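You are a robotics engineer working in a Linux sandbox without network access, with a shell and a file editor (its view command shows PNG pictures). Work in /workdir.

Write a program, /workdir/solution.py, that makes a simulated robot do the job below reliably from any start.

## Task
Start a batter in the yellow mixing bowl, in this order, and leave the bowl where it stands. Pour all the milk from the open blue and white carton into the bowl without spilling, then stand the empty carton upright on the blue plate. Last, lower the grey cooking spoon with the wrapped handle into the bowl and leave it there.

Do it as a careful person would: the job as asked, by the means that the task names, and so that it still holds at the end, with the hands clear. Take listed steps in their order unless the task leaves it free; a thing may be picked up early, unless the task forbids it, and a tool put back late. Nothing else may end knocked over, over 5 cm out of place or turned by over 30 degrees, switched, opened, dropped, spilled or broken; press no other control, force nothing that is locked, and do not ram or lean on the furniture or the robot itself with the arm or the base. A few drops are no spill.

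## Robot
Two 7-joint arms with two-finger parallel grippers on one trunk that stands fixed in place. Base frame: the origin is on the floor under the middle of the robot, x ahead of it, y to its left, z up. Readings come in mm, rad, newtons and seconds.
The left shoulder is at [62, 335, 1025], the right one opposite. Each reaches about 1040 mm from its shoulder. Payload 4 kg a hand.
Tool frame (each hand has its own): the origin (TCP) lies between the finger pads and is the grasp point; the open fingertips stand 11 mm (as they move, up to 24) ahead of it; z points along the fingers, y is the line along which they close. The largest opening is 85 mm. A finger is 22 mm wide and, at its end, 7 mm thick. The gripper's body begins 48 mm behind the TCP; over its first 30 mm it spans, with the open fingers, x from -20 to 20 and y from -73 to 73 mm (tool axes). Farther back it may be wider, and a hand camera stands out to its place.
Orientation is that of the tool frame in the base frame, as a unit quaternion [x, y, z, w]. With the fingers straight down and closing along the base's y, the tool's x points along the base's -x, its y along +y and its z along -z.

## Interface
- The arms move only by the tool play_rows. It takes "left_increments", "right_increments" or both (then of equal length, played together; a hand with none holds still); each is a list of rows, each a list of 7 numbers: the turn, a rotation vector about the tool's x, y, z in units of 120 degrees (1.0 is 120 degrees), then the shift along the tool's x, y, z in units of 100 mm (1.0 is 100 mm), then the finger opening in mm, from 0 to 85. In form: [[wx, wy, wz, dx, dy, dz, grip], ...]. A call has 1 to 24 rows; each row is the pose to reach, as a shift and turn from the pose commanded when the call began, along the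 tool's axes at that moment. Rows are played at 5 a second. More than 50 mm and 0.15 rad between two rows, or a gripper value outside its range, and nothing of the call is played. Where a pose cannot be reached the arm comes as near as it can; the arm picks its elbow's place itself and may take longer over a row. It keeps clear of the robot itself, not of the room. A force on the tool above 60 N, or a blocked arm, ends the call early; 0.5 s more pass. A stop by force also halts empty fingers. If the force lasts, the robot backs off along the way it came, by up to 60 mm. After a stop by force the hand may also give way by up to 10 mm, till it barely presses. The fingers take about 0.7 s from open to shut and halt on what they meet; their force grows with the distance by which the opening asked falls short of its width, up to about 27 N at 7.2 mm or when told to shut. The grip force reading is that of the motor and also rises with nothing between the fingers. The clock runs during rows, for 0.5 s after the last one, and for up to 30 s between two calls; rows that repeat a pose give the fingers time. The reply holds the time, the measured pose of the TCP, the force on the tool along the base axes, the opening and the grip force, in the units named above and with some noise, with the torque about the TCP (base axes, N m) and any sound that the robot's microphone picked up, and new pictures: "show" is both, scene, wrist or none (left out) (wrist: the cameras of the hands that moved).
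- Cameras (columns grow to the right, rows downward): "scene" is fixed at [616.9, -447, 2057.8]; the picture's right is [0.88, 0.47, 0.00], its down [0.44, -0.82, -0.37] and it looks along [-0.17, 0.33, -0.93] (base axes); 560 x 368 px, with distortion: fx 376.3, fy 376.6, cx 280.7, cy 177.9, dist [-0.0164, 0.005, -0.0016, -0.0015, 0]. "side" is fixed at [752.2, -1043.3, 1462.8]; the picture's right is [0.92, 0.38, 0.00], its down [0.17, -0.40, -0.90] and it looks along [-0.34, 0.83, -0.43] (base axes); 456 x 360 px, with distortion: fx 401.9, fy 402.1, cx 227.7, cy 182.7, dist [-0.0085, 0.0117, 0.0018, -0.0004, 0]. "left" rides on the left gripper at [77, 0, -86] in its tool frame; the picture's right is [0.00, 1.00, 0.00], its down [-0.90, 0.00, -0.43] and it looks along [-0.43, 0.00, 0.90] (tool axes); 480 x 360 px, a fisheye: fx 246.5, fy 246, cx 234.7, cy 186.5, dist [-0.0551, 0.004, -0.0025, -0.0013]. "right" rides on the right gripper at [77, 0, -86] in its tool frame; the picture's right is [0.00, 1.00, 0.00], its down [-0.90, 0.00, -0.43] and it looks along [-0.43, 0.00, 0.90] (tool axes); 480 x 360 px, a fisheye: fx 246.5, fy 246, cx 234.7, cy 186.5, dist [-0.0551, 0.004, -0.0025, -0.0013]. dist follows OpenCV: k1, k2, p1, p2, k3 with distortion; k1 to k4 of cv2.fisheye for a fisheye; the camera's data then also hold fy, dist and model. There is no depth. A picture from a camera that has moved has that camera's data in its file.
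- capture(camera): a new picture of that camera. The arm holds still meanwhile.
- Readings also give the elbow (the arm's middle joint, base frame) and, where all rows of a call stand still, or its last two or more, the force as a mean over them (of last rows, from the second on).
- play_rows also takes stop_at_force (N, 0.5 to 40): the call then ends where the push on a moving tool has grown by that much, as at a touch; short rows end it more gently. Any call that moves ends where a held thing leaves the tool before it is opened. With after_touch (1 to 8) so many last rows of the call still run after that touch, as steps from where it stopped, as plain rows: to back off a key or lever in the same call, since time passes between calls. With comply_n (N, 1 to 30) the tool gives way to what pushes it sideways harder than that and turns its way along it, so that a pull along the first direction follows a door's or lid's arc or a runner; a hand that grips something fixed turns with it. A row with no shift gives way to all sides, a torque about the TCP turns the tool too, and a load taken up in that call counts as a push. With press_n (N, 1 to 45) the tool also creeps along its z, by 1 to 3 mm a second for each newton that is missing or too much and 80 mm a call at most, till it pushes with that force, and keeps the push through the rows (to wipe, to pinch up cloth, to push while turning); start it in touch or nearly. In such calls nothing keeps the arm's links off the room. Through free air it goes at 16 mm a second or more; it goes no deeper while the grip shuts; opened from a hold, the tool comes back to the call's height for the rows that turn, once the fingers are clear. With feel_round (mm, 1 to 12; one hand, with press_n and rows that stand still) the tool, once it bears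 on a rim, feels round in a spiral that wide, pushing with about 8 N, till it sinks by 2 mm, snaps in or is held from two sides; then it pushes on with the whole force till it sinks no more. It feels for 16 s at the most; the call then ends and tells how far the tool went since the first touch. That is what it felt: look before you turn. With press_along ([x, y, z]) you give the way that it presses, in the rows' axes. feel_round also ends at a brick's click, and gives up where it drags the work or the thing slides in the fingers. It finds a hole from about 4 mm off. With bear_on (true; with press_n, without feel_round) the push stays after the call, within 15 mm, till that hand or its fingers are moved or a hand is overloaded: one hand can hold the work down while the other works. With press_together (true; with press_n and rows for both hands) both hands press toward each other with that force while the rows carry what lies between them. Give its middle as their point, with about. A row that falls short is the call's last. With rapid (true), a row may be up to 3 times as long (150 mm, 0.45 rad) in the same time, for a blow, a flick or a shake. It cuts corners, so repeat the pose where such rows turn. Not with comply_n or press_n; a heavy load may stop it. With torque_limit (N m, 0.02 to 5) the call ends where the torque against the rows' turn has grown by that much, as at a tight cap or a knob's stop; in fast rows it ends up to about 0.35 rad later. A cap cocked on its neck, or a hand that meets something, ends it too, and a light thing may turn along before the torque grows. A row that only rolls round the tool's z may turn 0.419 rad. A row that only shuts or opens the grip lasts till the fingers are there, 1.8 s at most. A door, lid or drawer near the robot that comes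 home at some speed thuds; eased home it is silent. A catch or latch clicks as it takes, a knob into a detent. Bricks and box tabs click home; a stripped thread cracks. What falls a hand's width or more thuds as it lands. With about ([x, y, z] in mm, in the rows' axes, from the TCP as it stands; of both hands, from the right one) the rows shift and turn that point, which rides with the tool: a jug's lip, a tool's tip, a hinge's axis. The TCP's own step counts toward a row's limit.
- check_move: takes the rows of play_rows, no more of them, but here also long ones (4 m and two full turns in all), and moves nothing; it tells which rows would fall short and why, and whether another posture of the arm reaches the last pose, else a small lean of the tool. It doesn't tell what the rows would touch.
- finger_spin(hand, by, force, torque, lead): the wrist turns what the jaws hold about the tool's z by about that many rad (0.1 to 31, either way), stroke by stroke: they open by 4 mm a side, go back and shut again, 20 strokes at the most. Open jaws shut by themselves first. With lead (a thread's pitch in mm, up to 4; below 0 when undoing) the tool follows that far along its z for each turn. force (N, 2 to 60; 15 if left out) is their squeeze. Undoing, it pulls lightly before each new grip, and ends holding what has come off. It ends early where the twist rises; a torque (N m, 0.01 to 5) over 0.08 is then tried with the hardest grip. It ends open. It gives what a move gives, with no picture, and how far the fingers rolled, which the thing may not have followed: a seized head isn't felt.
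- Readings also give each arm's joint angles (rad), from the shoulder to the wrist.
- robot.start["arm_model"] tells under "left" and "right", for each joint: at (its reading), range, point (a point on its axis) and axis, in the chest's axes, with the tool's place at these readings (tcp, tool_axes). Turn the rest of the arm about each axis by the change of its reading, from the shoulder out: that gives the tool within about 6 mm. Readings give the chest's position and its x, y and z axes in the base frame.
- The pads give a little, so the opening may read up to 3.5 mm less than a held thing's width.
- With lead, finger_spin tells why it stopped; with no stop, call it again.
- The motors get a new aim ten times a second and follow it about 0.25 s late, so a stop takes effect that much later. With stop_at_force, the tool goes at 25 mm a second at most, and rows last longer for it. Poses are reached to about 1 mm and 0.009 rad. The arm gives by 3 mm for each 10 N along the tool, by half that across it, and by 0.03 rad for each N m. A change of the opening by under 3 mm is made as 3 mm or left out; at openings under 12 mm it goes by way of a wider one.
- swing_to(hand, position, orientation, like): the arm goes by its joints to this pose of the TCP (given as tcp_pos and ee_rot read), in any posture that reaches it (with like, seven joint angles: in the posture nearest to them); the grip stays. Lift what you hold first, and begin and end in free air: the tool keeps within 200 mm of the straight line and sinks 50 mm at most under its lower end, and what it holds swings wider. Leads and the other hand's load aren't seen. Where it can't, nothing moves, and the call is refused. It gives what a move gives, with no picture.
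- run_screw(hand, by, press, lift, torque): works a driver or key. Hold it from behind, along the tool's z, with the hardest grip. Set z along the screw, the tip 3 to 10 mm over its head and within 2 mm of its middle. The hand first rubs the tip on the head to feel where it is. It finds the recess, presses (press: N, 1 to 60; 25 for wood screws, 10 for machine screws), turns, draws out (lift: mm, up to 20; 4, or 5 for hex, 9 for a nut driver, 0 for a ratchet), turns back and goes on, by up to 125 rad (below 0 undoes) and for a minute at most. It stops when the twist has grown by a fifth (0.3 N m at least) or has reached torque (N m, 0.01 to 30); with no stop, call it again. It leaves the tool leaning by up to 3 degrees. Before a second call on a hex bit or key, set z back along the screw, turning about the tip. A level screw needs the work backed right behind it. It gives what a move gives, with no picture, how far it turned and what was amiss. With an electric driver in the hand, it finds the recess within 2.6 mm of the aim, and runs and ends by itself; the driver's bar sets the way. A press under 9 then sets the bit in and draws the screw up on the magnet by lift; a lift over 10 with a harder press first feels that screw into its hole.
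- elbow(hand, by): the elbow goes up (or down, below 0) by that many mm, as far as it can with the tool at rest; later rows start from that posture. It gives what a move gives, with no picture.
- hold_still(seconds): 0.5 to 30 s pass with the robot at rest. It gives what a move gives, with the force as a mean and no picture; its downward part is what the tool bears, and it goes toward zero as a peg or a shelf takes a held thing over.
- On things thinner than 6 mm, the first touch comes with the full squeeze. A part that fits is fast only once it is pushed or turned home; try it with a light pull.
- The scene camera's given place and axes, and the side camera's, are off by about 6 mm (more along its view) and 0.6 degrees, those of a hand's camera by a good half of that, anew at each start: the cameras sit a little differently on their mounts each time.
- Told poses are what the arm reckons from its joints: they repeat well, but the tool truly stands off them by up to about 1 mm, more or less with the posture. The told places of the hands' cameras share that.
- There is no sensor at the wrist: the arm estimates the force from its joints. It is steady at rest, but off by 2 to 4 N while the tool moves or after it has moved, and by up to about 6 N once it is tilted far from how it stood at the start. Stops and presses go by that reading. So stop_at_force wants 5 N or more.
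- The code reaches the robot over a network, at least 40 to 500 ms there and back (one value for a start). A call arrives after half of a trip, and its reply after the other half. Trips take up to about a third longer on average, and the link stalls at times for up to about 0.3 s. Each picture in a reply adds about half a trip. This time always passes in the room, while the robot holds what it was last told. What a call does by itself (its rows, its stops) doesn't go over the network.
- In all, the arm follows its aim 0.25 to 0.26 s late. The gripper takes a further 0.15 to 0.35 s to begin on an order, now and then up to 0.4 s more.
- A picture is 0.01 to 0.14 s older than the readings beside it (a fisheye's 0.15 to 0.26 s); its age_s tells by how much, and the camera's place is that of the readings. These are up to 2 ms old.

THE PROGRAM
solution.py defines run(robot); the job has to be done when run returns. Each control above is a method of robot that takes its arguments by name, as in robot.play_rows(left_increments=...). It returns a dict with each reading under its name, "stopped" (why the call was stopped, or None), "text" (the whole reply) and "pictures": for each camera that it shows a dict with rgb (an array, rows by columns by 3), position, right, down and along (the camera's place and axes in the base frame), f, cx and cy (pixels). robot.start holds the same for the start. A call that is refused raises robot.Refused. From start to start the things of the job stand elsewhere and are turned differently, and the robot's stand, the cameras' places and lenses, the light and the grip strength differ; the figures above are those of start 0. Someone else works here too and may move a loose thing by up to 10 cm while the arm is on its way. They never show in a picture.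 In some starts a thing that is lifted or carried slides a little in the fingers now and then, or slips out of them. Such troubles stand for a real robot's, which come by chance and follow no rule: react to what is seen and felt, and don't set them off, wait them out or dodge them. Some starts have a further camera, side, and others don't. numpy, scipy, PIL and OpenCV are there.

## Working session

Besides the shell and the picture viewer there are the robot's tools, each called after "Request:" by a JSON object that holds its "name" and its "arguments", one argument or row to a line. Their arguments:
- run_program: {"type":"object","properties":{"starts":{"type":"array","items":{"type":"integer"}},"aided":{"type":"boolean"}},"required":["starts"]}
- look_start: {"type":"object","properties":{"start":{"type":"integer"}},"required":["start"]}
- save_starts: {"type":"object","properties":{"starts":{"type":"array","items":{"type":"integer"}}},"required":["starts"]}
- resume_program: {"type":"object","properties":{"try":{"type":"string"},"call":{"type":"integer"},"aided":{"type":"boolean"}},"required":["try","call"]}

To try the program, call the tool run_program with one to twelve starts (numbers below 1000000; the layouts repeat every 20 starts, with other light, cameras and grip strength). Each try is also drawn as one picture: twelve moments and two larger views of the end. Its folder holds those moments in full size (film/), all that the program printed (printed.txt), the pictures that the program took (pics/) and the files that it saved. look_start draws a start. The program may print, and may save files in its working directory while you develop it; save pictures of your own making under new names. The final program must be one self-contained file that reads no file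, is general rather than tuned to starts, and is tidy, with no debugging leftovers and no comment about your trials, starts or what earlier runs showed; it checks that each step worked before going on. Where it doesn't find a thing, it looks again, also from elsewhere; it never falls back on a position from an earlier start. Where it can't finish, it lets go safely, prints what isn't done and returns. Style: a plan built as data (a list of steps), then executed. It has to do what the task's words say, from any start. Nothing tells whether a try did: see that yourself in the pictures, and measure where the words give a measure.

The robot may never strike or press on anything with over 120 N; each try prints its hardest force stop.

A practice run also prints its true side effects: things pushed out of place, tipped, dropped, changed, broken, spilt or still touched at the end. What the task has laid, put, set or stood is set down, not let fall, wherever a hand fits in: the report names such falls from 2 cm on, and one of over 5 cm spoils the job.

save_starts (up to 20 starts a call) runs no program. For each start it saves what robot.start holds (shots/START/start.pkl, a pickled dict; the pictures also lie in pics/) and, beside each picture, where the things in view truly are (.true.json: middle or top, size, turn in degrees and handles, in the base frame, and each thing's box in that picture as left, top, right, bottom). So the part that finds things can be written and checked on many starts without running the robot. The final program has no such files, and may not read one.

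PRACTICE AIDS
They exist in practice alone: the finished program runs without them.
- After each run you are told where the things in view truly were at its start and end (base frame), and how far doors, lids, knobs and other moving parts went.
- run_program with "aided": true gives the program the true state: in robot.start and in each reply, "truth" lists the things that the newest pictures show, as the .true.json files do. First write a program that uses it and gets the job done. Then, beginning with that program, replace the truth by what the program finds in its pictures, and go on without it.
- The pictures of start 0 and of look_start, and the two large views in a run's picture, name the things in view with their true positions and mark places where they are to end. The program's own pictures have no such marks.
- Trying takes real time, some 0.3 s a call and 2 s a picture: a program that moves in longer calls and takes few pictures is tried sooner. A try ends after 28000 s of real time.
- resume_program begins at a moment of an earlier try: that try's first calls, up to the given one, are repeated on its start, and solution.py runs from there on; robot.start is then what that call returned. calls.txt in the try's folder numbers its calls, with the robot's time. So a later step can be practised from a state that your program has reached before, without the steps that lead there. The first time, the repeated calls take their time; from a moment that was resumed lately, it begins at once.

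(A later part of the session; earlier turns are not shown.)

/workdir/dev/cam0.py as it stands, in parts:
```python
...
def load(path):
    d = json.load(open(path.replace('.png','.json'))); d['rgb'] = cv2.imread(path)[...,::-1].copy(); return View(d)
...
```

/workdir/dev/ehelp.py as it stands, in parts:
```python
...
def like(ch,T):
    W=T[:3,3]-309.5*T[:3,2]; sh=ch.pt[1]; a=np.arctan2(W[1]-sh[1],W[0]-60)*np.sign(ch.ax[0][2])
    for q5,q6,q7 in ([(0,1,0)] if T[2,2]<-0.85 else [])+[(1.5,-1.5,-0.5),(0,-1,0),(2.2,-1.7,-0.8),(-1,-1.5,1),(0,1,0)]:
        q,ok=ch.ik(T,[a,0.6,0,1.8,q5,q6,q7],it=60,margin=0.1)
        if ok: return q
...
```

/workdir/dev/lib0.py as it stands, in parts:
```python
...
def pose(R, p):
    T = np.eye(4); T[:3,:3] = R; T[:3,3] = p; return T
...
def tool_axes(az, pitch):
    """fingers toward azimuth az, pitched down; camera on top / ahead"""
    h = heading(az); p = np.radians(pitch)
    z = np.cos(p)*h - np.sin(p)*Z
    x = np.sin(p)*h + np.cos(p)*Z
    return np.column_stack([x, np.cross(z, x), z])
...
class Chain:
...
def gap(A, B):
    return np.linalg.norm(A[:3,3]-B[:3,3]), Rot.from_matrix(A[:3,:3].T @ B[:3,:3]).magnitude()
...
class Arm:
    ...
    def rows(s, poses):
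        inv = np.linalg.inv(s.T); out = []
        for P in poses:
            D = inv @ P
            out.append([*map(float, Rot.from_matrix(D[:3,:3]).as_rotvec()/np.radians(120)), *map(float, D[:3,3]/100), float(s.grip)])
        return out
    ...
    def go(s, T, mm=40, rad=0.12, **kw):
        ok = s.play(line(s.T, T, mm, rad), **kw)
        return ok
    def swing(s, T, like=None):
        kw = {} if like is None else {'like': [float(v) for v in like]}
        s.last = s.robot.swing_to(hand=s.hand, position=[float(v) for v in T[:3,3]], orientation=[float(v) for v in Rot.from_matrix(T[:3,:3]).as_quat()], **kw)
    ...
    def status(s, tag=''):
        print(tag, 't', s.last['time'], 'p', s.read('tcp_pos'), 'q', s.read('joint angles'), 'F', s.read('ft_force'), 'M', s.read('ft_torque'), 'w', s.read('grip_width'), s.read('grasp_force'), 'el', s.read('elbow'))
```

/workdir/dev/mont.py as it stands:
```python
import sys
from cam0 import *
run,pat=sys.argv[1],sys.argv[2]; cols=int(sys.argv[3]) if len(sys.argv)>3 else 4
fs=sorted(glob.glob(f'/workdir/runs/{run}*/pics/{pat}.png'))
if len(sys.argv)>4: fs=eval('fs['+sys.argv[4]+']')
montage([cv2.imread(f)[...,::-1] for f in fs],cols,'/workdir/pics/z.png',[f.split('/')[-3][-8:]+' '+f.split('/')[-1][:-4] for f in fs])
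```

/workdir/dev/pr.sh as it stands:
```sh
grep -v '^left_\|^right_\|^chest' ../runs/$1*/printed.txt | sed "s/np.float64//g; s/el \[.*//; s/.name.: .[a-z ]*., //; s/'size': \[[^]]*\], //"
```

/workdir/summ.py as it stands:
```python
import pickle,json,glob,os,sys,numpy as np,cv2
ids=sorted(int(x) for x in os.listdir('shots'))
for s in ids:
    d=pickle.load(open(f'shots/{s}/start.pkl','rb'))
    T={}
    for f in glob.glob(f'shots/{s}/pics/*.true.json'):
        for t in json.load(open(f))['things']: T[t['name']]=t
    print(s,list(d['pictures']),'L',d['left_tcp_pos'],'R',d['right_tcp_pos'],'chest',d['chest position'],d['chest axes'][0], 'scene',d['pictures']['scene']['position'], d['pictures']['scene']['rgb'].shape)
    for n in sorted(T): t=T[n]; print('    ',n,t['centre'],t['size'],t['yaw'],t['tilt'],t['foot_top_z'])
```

View /workdir/pics/z1.png

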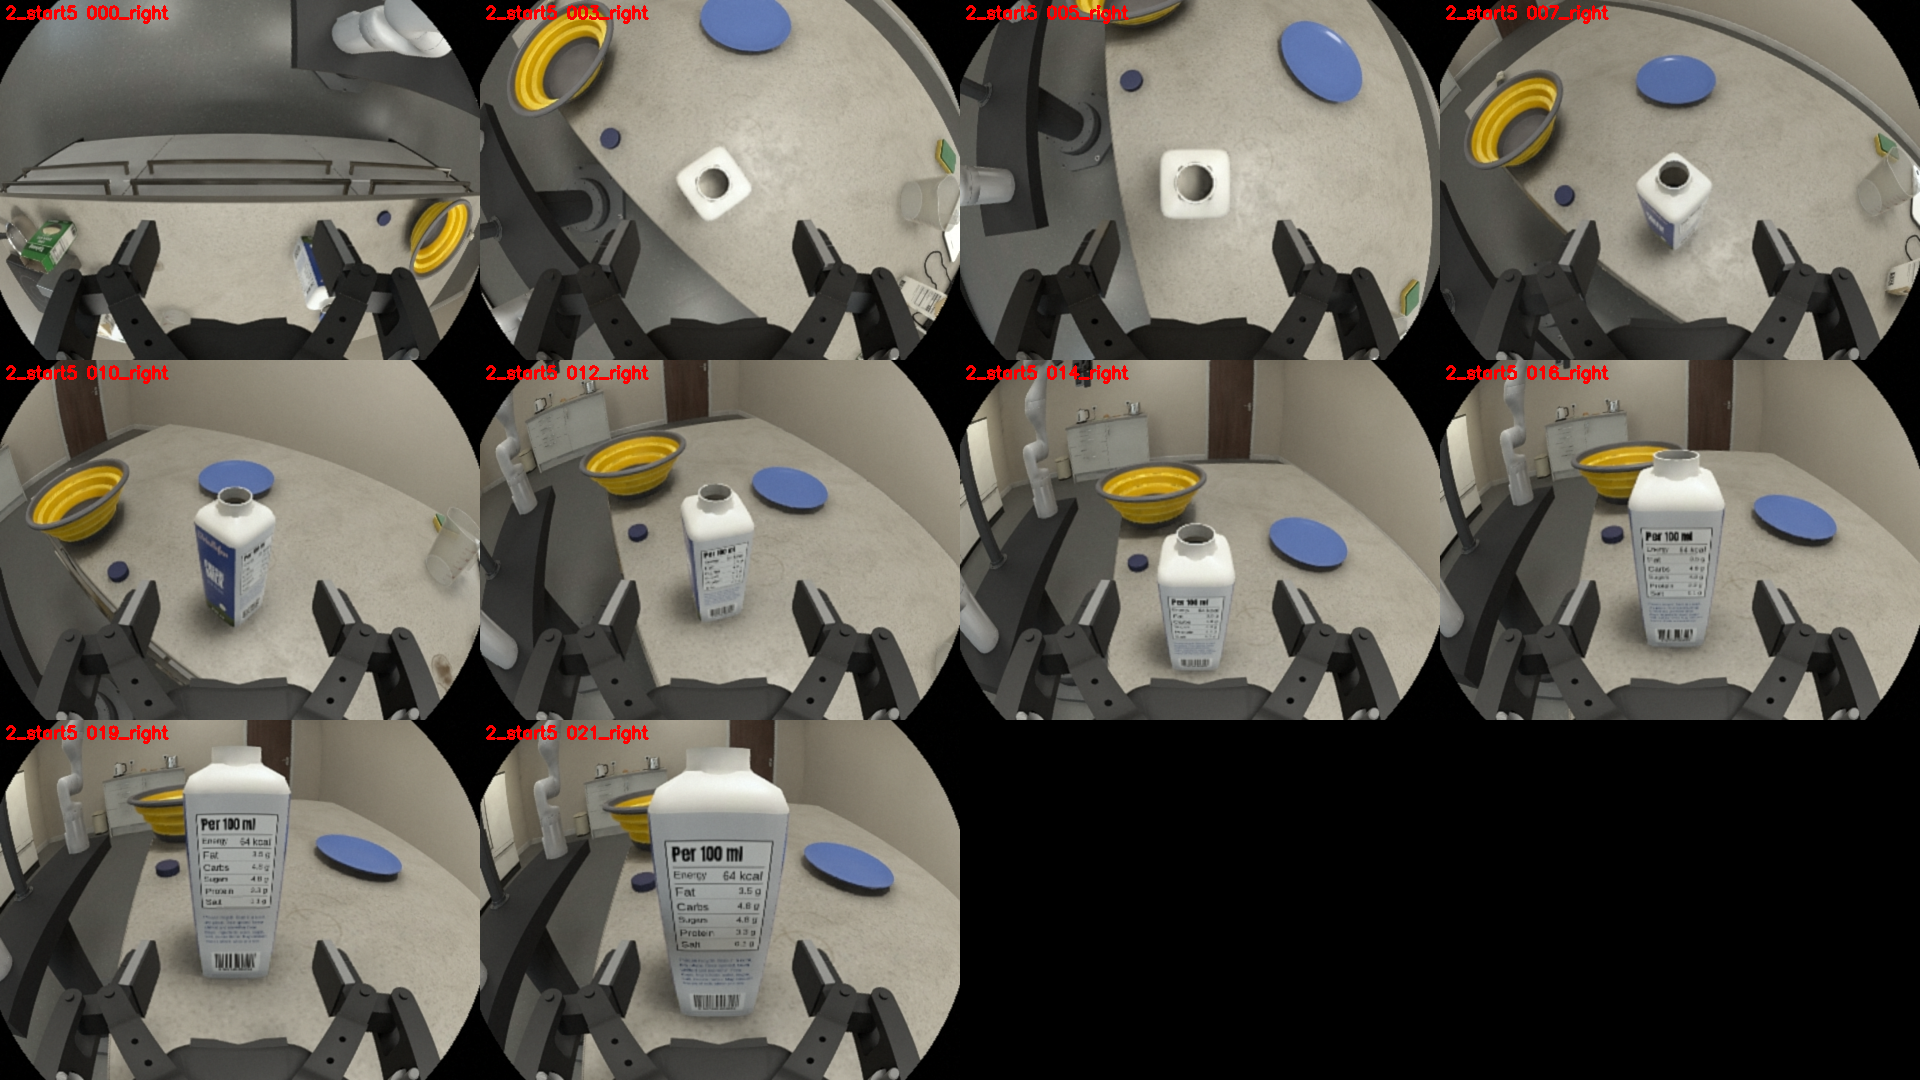

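View /workdir/pics/z2.png

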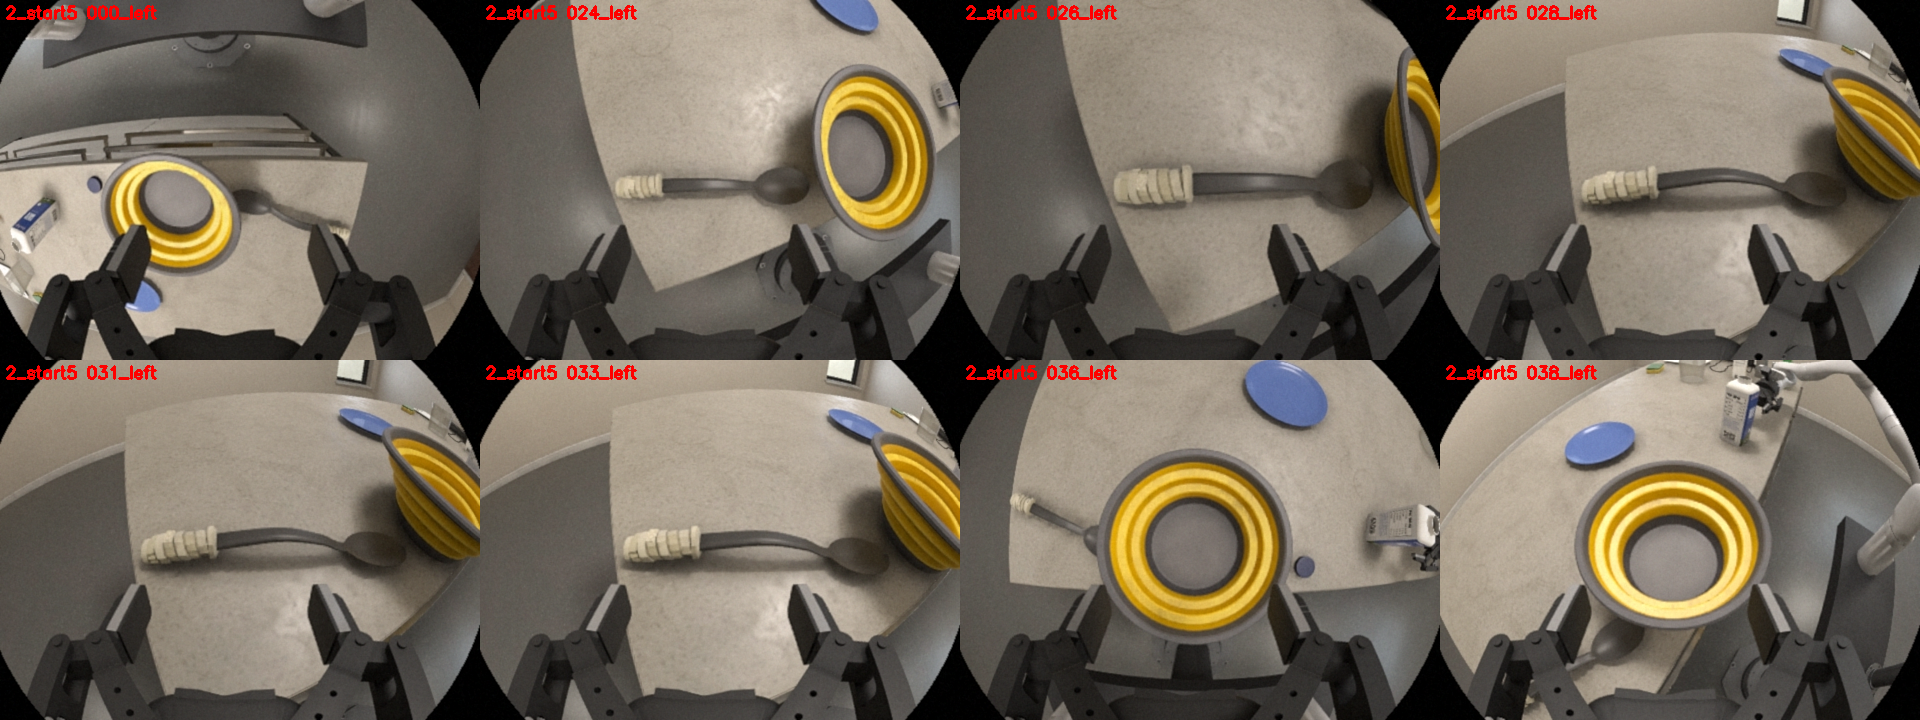

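View /workdir/pics/z3.png

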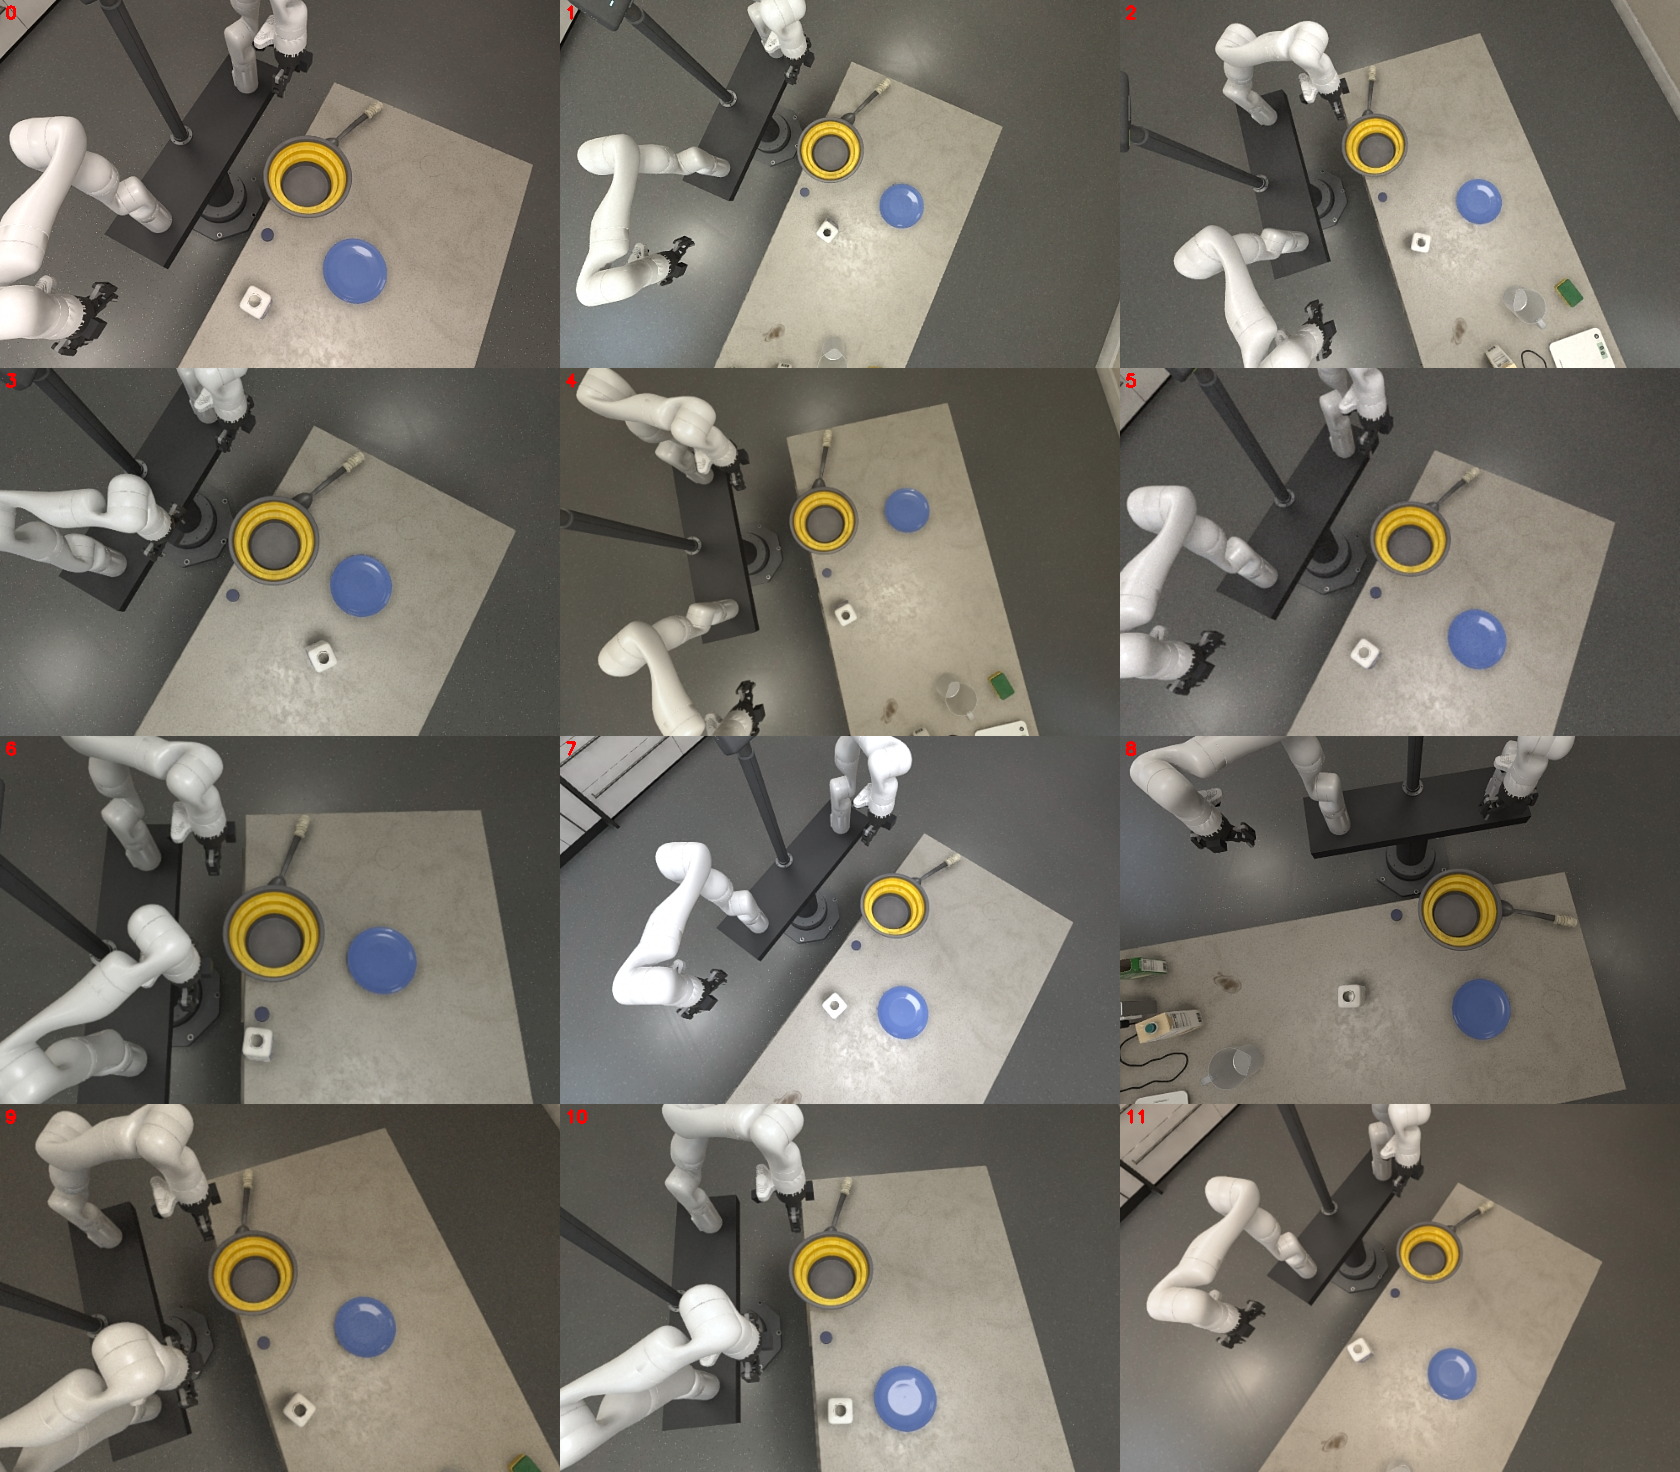

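```bash
cd /workdir/dev && python mont.py 003 '*_right' 4 && cp ../pics/z.png ../pics/z1.png && python mont.py 005 '*_left' 4 && cp ../pics/z.png ../pics/z2.png; cat ../runs/003_start5/calls.txt | tail -12; ls ../runs/003_start5 ../runs/003_start5/pics | head -30; python ../summ.py | head -30
```

```text
65 128.1 s play_rows
66 128.2 s capture
67 131.5 s play_rows
68 133.4 s play_rows
69 136.8 s play_rows
70 136.9 s capture
71 138.2 s play_rows
72 140.0 s play_rows
73 140.1 s capture
74 141.7 s play_rows
75 141.8 s capture
76 141.9 s capture
../runs/003_start5:
calls.txt
film
film.png
pics
printed.txt
solution.py

../runs/003_start5/pics:
000_left.json
000_left.png
000_right.json
000_right.png
000_scene.json
000_scene.png
000_side.json
000_side.png
010_right.json
010_right.png
013_right.json
013_right.png
019_left.json
019_left.png
023_left.json
023_left.png
026_left.json
026_left.png
030_left.json
030_left.png
034_left.jsonTraceback (most recent call last):
  File "/workdir/dev/../summ.py", line 2, in <module>
    ids=sorted(int(x) for x in os.listdir('shots'))
                               ~~~~~~~~~~^^^^^^^^^
FileNotFoundError: [Errno 2] No such file or directory: 'shots'
```

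View /workdir/pics/z1.png

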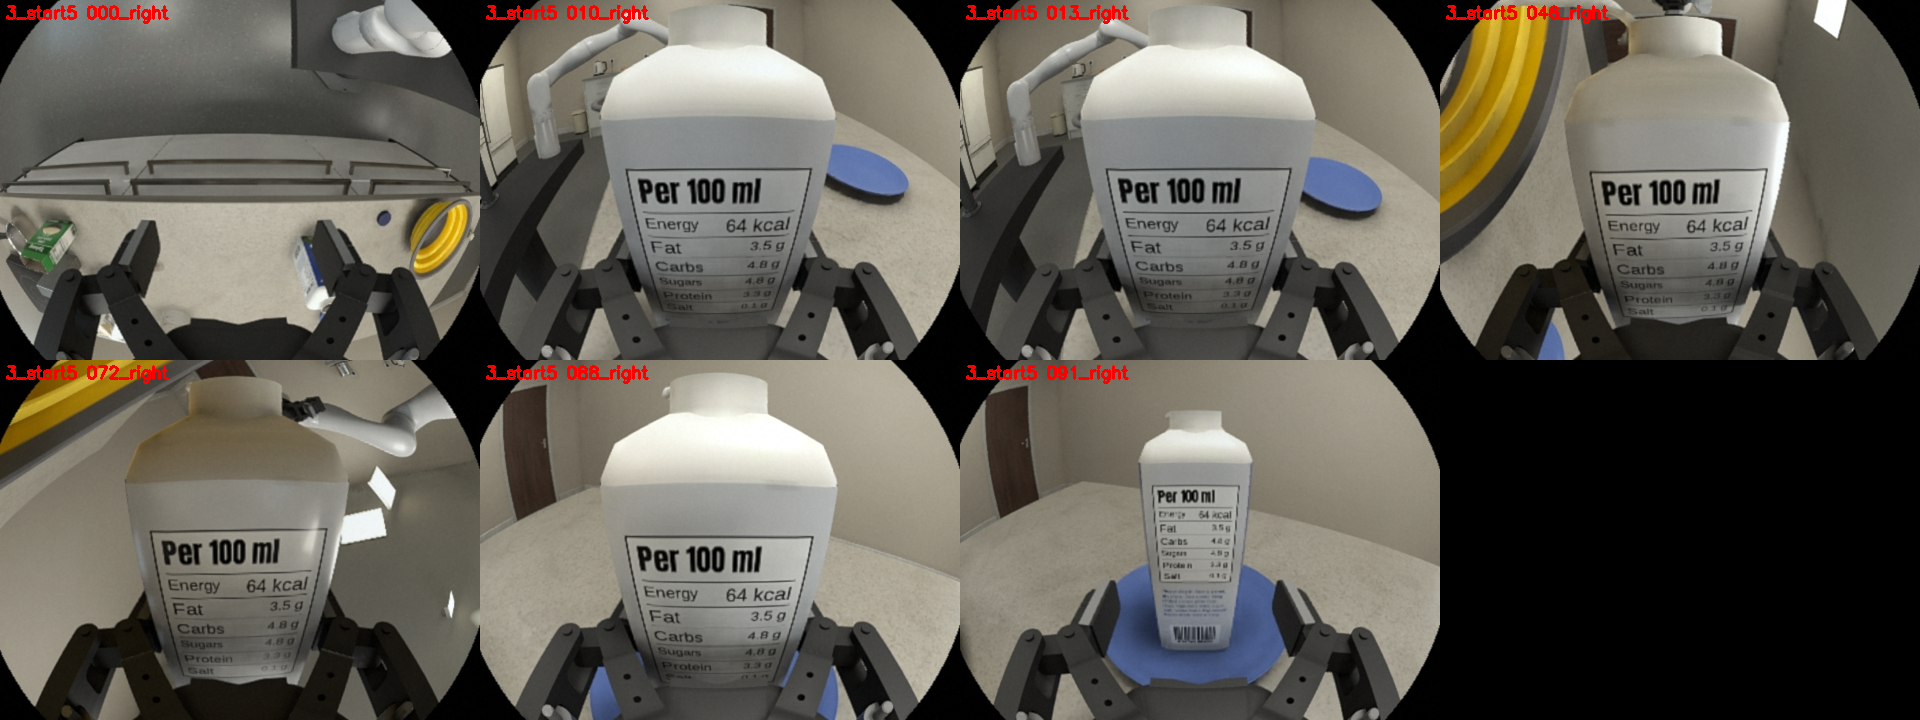

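View /workdir/pics/z2.png

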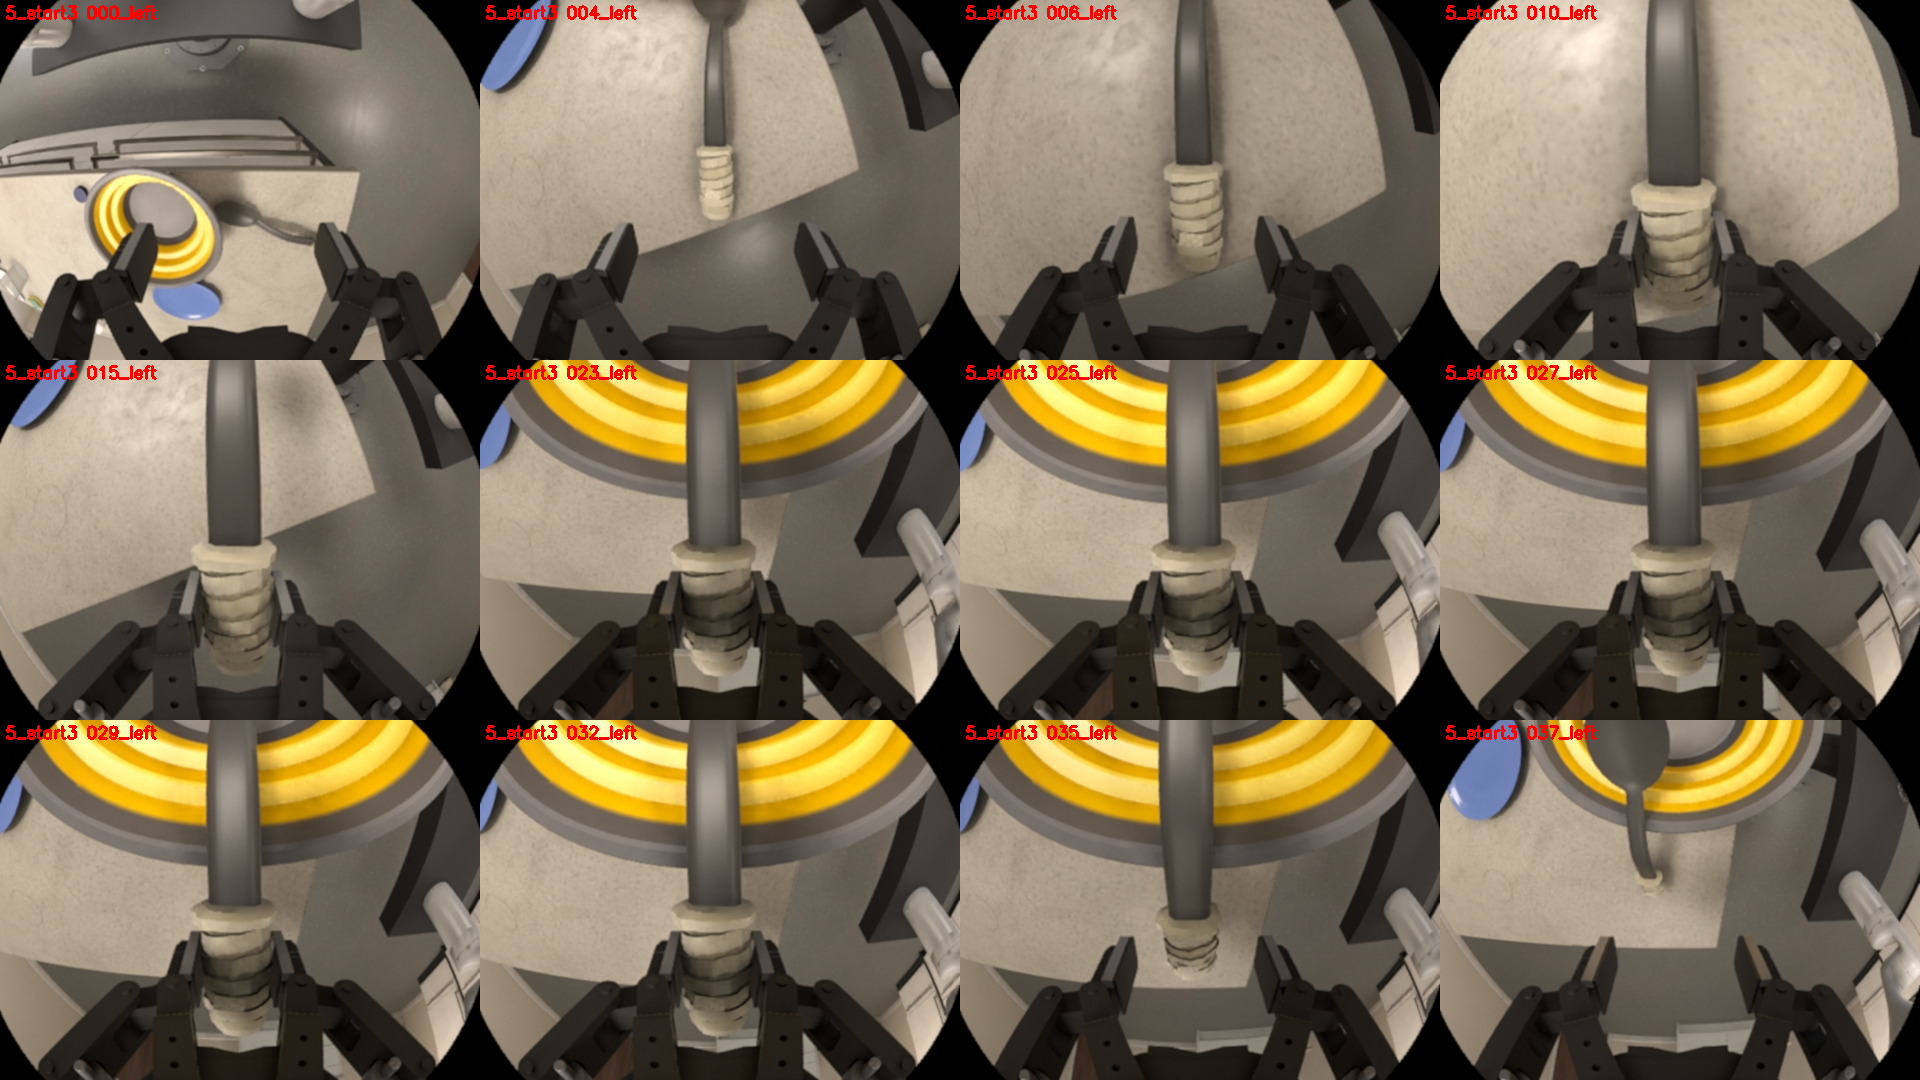

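```bash
cd /workdir && python summ.py | head -24; cd dev; python -c "
import pickle
d=pickle.load(open('../shots/0/start.pkl','rb'))
print(d.keys()); print(d['arm_model']['right']); print(d['arm_model']['left']['range'])"; sh pr.sh 003 | cut -c1-170 | head -60
cat > e5.py <<'EOF'
def run(robot):
    R = Arm(robot,'right'); cr = Chain(robot.start,'right')
    T = pose(tool_axes(50,35),[520,-480,1200])
    R.swing(T,like(cr,T)); R.status('ready')
    def chk(ps):
        r = robot.check_move(right_increments=R.rows(ps)); print({k:v for k,v in r.items() if k not in ('truth',)})
    chk([pose(tool_axes(50,10),[520,-480,955])])
    chk([pose(tool_axes(50,10),[520,-480,955]),pose(tool_axes(0,10),[480,-400,955]),pose(tool_axes(0,10),[680,-400,955])])
    chk([pose(tool_axes(50,10),[1300,-480,955])])
    chk([pose(tool_axes(90,10),[900,-100,955]),pose(tool_axes(130,10),[700,-100,955])])
    for az in (-20,0,30,60,90,110):
        for p in ([800,-350],[600,-300]):
            T=pose(tool_axes(az,10),[*p,1150]); R.go(T); R.status(f'{az} {p} {gap(R.T,T)[0]:.1f}')
EOF
cat lib0.py ehelp.py e5.py > ../solution.py
```

```text
0 ['scene', 'right', 'left', 'side'] L [362.5, 100.2, 1233.8] R [266.8, -608.6, 1211.7] chest [0.0, 0.1, 1024.7] [1.0, 0.0004, 0.0] scene [ 616.9 -447.  2057.8] (368, 560, 3)
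     blue milk carton [528.0, -424.0, 948.0] [74.0, 74.0, 197.0] -93.0 0 [850.0, 1047.0]
     grey cooking spoon [538.0, 258.0, 868.0] [324.0, 61.0, 39.0] -112.0 8 [842.0, 894.0]
     side plate [747.0, -198.0, 860.0] [200.0, 197.0, 20.0] -2.0 0 [850.0, 870.0]
     yellow mixing bowl [488.0, -11.0, 906.0] [281.0, 281.0, 113.0] 90.0 0 [850.0, 963.0]
1 ['scene', 'right', 'left', 'side'] L [358.2, 114.7, 1211.9] R [272.2, -604.8, 1211.6] chest [0.0, -0.0, 1024.7] [1.0, 0.0004, 0.0] scene [ 648.5 -237.3 2153.1] (368, 560, 3)
     blue milk carton [664.0, -371.0, 948.0] [74.0, 74.0, 197.0] 166.0 0 [850.0, 1047.0]
     grey cooking spoon [588.0, 208.0, 868.0] [324.0, 61.0, 39.0] -112.0 8 [842.0, 894.0]
     side plate [923.0, -152.0, 860.0] [200.0, 197.0, 20.0] -112.0 0 [850.0, 870.0]
     yellow mixing bowl [538.0, -61.0, 906.0] [281.0, 281.0, 113.0] 90.0 0 [850.0, 963.0]
2 ['scene', 'right', 'left', 'side'] L [459.3, 22.9, 1212.2] R [235.9, -630.4, 1212.4] chest [0.1, -0.0, 1024.7] [1.0, 0.0004, 0.0] scene [ 540.8 -471.6 2115.9] (368, 560, 3)
     blue milk carton [590.0, -504.0, 948.0] [74.0, 74.0, 197.0] -120.0 0 [850.0, 1047.0]
     grey cooking spoon [588.0, 208.0, 868.0] [324.0, 61.0, 39.0] -112.0 8 [842.0, 894.0]
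     side plate [895.0, -421.0, 860.0] [200.0, 197.0, 20.0] 35.0 0 [850.0, 870.0]
     yellow mixing bowl [538.0, -61.0, 906.0] [281.0, 281.0, 113.0] 90.0 0 [850.0, 963.0]
3 ['scene', 'right', 'left', 'side'] L [344.6, 150.6, 1211.9] R [336.5, -167.7, 1212.1] chest [-0.0, -0.0, 1024.7] [1.0, 0.0004, 0.0] scene [ 690.2 -214.7 2284.8] (368, 560, 3)
     blue milk carton [830.0, -247.0, 948.0] [74.0, 74.0, 197.0] -36.0 0 [850.0, 1047.0]
     carton cap [500.0, -220.0, 857.0] [41.0, 41.0, 15.0] 90.0 0 [850.0, 865.0]
     grey cooking spoon [588.0, 258.0, 868.0] [324.0, 61.0, 39.0] -112.0 8 [842.0, 894.0]
     side plate [847.0, 8.0, 860.0] [200.0, 197.0, 20.0] -39.0 0 [850.0, 870.0]
     yellow mixing bowl [538.0, -11.0, 906.0] [281.0, 281.0, 113.0] 90.0 0 [850.0, 963.0]
4 ['scene', 'right', 'left', 'side'] L [361.5, 102.2, 1211.8] R [268.2, -607.2, 1212.1] chest [0.1, 0.1, 1024.7] [1.0, 0.0, 0.0] scene [ 599.8 -302.1 2151.2] (368, 560, 3)
     blue milk carton [592.0, -442.0, 948.0] [74.0, 74.0, 197.0] 16.0 0 [850.0, 1047.0]
     grey cooking spoon [638.0, 208.0, 868.0] [324.0, 61.0, 39.0] -112.0 8 [842.0, 894.0]
dict_keys(['stopped', 'text', 'time', 'left_tcp_pos', 'left_ee_rot', 'left_ft_force', 'left_ft_torque', 'left_grip_width', 'left_grasp_force', 'left_joint angles', 'left_elbow', 'right_tcp_pos', 'right_ee_rot', 'right_ft_force', 'right_ft_torque', 'right_grip_width', 'right_grasp_force', 'right_joint angles', 'right_elbow', 'chest position', 'chest axes', 'pictures', 'arm_model'])
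{'at': [-0.55222, 0.09687, 0.45099, 1.23185, -0.04433, 1.82282, -2.15042], 'range': [[-3.05433, 3.05433], [-2.19911, 2.19911], [-3.05433, 3.05433], [0.03491, 2.53073], [-3.05433, 3.05433], [-2.04204, 2.04204], [-3.05433, 3.05433]], 'point': [[60.0, -330.0, -128.4], [57.2, -334.6, 0.0], [71.2, -350.7, 209.4], [93.9, -357.9, 418.5], [209.9, -523.3, 470.1], [266.3, -609.1, 496.4], [266.5, -608.8, 329.0]], 'axis': [[0.0, 0.0, 1.0], [0.5246, 0.8514, 0.0], [-0.0824, 0.0508, -0.9953], [0.8415, 0.5386, -0.0422], [-0.531, 0.8101, -0.2487], [0.8362, 0.5484, 0.0007], [-0.0002, -0.001, 1.0]], 'slides': [False, False, False, False, False, False, False], 'tcp': [266.5, -608.7, 186.9], 'tool_axes': [[-1.0, -0.0007, -0.0002], [-0.0007, 1.0, 0.001], [0.0002, 0.001, -1.0]]}
[[-3.05433, 3.05433], [-2.19911, 2.19911], [-3.05433, 3.05433], [0.03491, 2.53073], [-3.05433, 3.05433], [-2.04204, 2.04204], [-3.05433, 3.05433]]
L t 13.8 p [604.5, 238.0, 1060.3] q [-0.422, 1.15, -0.274, 0.918, 2.053, -1.967, -1.065] F [1.4, 0.3, 2.2] M [0.59, -0.02, -0.2] w 85.1 0.1 
pre t 27.4 p [564.6, -504.8, 945.0] q [-1.084, 1.401, -0.806, 0.901, -0.485, 1.745, 2.039] F [4.2, -1.9, 0.8] M [-0.26, -0.13, 0.64] w 85.1 0.1 
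at t 29.6 p [577.5, -425.3, 944.8] q [-1.058, 1.34, -0.833, 1.152, -0.515, 1.515, 2.098] F [4.7, -3.4, 2.5] M [-0.48, -0.03, 0.64] w 85.1 0.0 
at t 31.2 p [577.6, -425.6, 944.7] q [-1.059, 1.34, -0.833, 1.154, -0.515, 1.515, 2.098] F [4.9, -3.5, 2.4] M [-0.47, -0.02, 0.68] w 85.1 0.0 
grip t 32.9 p [577.5, -425.7, 944.7] q [-1.059, 1.34, -0.833, 1.152, -0.515, 1.515, 2.096] F [5.6, -4.4, 2.0] M [-0.36, -0.09, 0.69] w 72.6 29.8 
lift t 34.5 p [577.4, -425.6, 974.8] q [-1.072, 1.29, -0.852, 1.173, -0.538, 1.517, 2.065] F [4.8, -2.8, -3.4] M [-0.37, -0.06, 0.7] w 71.8 29.7 
lift t 36.0 p [577.4, -425.8, 974.6] q [-1.072, 1.29, -0.852, 1.171, -0.538, 1.517, 2.066] F [4.8, -2.9, -3.5] M [-0.35, -0.04, 0.7] w 71.8 29.8 
time: 36.0
lift t 38.2 p [577.8, -426.2, 1095.5] q [-1.086, 1.117, -0.922, 1.131, -0.623, 1.59, 1.887] F [2.6, -1.5, -3.8] M [-0.3, -0.13, 0.46] w 71.8 29.7 
over t 43.0 p [610.1, -46.8, 1078.4] q [-0.733, 1.204, -1.407, 1.901, -1.637, 0.18, 2.911] F [4.4, -2.1, -3.1] M [-0.25, -0.13, 0.77] w 73.0 29.8 
tilt 30 t 48.4 p [655.5, -68.3, 1086.4] q [-0.733, 1.251, -1.44, 1.785, -1.189, 0.143, 3.004] F [3.3, -1.4, -3.2] M [-0.26, -0.1, 0.49] w 73.0 29.7 
     ((0.6848784347110793), 0.0032215755641906768) []
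    {'centre': [656.0, -66.0, 1086.0], 'yaw': -115.0, 'tilt': 30, 'foot_top_z': [980.0, 1192.0]}
   held t 51.1 p [655.4, -68.2, 1086.3] q [-0.733, 1.251, -1.44, 1.785, -1.19, 0.143, 3.005] F [3.2, -1.6, -3.6] M [-0.2, -0.15, 0.5] w 73.0 29.8 
tilt 45 t 54.1 p [671.4, -75.9, 1049.7] q [-0.731, 1.426, -1.503, 1.77, -0.778, 0.056, 3.011] F [3.3, -3.1, -2.1] M [-0.23, -0.02, 0.66] w 73.0 29.9 
     ((0.4807370443698215), 0.0012507412345397024) []
    {'centre': [672.0, -74.0, 1049.0], 'yaw': -116.0, 'tilt': 45, 'foot_top_z': [951.0, 1147.0]}
   held t 56.8 p [671.4, -75.9, 1049.6] q [-0.731, 1.424, -1.503, 1.77, -0.778, 0.056, 3.011] F [3.0, -3.1, -2.2] M [-0.21, -0.03, 0.62] w 73.0 29.8 
tilt 55 t 59.0 p [678.4, -78.3, 1055.7] q [-0.728, 1.442, -1.531, 1.751, -0.326, 0.047, 2.747] F [3.6, -2.6, -4.3] M [0.01, -0.13, 0.54] w 73.0 29.3 
     ((0.5390162978869474), 0.005747082422469934) []
    {'centre': [679.0, -76.0, 1055.0], 'yaw': -117.0, 'tilt': 55, 'foot_top_z': [966.0, 1144.0]}
   held t 61.8 p [678.4, -78.3, 1055.7] q [-0.728, 1.442, -1.531, 1.752, -0.328, 0.047, 2.749] F [3.4, -2.6, -4.2] M [0.0, -0.12, 0.54] w 73.0 29.7 
tilt 65 t 64.0 p [681.5, -80.0, 1060.0] q [-0.73, 1.463, -1.55, 1.749, -0.23, 0.037, 2.831] F [3.2, -2.9, -3.1] M [-0.08, -0.1, 0.6] w 73.0 29.8 
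     ((0.43407789044831957), 0.004227814994485415) []
    {'centre': [682.0, -78.0, 1059.0], 'yaw': -117.0, 'tilt': 65, 'foot_top_z': [982.0, 1137.0]}
   held t 66.7 p [681.5, -80.0, 1059.7] q [-0.73, 1.463, -1.55, 1.749, -0.23, 0.038, 2.831] F [3.1, -3.2, -3.5] M [0.03, -0.09, 0.59] w 73.0 29.6 
tilt 75 t 68.9 p [682.3, -80.7, 1061.7] q [-0.728, 1.48, -1.564, 1.752, -0.124, 0.024, 2.918] F [3.6, -2.9, -3.7] M [-0.2, -0.23, 0.61] w 73.0 29.8 
     ((0.7123213048577359), 0.0032123166272921594) []
    {'centre': [683.0, -79.0, 1061.0], 'yaw': -118.0, 'tilt': 75, 'foot_top_z': [999.0, 1124.0]}
   held t 71.6 p [682.5, -80.8, 1062.1] q [-0.728, 1.475, -1.562, 1.752, -0.124, 0.024, 2.916] F [2.7, -3.2, -2.8] M [-0.17, -0.02, 0.51] w 73.0 29.0 
tilt 80 t 73.0 p [683.1, -80.0, 1055.2] q [-0.726, 1.506, -1.567, 1.749, -0.065, 0.031, 2.967] F [5.2, -2.0, -4.1] M [-0.09, -0.12, 0.85] w 73.0 29.6 
     ((0.9175207025670421), 0.00564402748344358) []
    {'centre': [684.0, -78.0, 1054.0], 'yaw': -118.0, 'tilt': 80, 'foot_top_z': [999.0, 1110.0]}
   held t 75.8 p [683.2, -80.1, 1054.7] q [-0.726, 1.508, -1.567, 1.747, -0.063, 0.031, 2.967] F [5.3, -1.9, -3.9] M [-0.11, -0.13, 0.83] w 73.0 29.9 
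tilt 85 t 77.2 p [681.3, -80.8, 1058.1] q [-0.73, 1.513, -1.576, 1.765, -0.01, 0.009, 3.007] F [4.3, -2.4, -3.4] M [-0.3, -0.13, 0.75] w 73.0 29.7 
     ((0.8648064191656194), 0.005148626475207966) []
    {'centre': [682.0, -79.0, 1057.0], 'yaw': -118.0, 'tilt': 85, 'foot_top_z': [1010.0, 1104.0]}
   held t 79.9 p [681.4, -80.9, 1057.9] q [-0.73, 1.518, -1.578, 1.765, -0.003, 0.009, 3.014] F [3.6, -3.4, -3.1] M [-0.08, -0.2, 0.69] w 73.0 29.9 
tilt 90 t 81.4 p [679.5, -79.0, 1060.5] q [-0.728, 1.518, -1.583, 1.763, 0.04, 0.016, 3.046] F [3.7, -2.7, -1.6] M [-0.3, -0.15, 0.65] w 73.0 29.7 
     ((0.5289683907930645), 0.0043617368721909425) []
    {'centre': [680.0, -77.0, 1059.0], 'yaw': -118.0, 'tilt': 90, 'foot_top_z': [1021.0, 1098.0]}
   held t 84.6 p [679.2, -78.6, 1060.2] q [-0.728, 1.52, -1.583, 1.765, 0.04, 0.014, 3.046] F [4.0, -2.3, -1.1] M [-0.31, -0.18, 0.66] w 73.0 30.1 
tilt 95 t 86.0 p [675.0, -76.8, 1062.2] q [-0.728, 1.518, -1.585, 1.785, 0.096, -0.014, 3.081] F [4.2, -3.8, -0.5] M [-0.41, -0.07, 0.73] w 73.0 30.0 
     ((0.30088078372390564), 0.004276270001911903) []
    {'centre': [676.0, -75.0, 1061.0], 'yaw': -119.0, 'tilt': 95, 'foot_top_z': [1014.0, 1108.0]}
   held t 88.7 p [675.1, -77.5, 1061.9] q [-0.73, 1.52, -1.585, 1.785, 0.096, -0.012, 3.081] F [4.5, -3.7, -0.2] M [-0.4, -0.08, 0.74] w 73.0 29.6 
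tilt 100 t 90.1 p [669.7, -74.2, 1063.2] q [-0.73, 1.527, -1.59, 1.798, 0.192, -0.021, 3.079] F [3.1, -3.4, -1.8] M [-0.09, -0.42, 0.58] w 73.0 28.6 
     ((0.5346867805078898), 0.0032633365217644744) []
    {'centre': [671.0, -72.0, 1063.0], 'yaw': -118.0, 'tilt': 100, 'foot_top_z': [1008.0, 1117.0]}
   held t 92.9 p [669.8, -74.2, 1063.4] q [-0.73, 1.527, -1.59, 1.798, 0.19, -0.019, 3.079] F [3.1, -3.4, -1.3] M [-0.06, -0.43, 0.55] w 73.0 28.4 
tilt 110 t 95.0 p [657.2, -68.9, 1064.5] q [-0.731, 1.525, -1.573, 1.847, 0.569, -0.08, 2.875] F [4.2, -1.7, 0.0] M [-0.22, -0.34, 0.56] w 73.0 28.4 
     ((0.20467826416881704), 0.007723380453958749) []
    {'centre': [658.0, -67.0, 1064.0], 'yaw': -119.0, 'tilt': 110, 'foot_top_z': [995.0, 1132.0]}
   held t 97.8 p [657.4, -69.0, 1064.6] q [-0.731, 1.524, -1.573, 1.845, 0.569, -0.08, 2.875] F [4.3, -1.8, 0.0] M [-0.2, -0.32, 0.59] w 73.0 28.7 
tilt 120 t 100.0 p [641.8, -61.9, 1063.9] q [-0.733, 1.456, -1.496, 1.888, 0.944, -0.169, 2.63] F [4.1, -3.0, -0.4] M [-0.26, -0.23, 0.65] w 73.0 28.0 
     ((0.5848946690962958), 0.004206294473107047) []
    {'centre': [643.0, -60.0, 1063.0], 'yaw': -119.0, 'tilt': 120, 'foot_top_z': [981.0, 1145.0]}
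   held t 102.7 p [642.0, -62.1, 1063.8] q [-0.733, 1.457, -1.496, 1.888, 0.946, -0.169, 2.63] F [3.9, -2.8, -0.5] M [-0.26, -0.24, 0.61] w 73.0 28.9 
tilt 135 t 105.7 p [615.0, -48.9, 1082.7] q [-0.716, 1.288, -1.363, 1.963, 1.063, -0.375, 2.658] F [3.6, -2.7, -0.9] M [-0.18, -0.46, 0.59] w 73.0 28.0 
     ((0.8003648848589462), 0.003806836639318577) []Exception ignored on flushing sys.stdout:
BrokenPipeError: [Errno 32] Broken pipe
```

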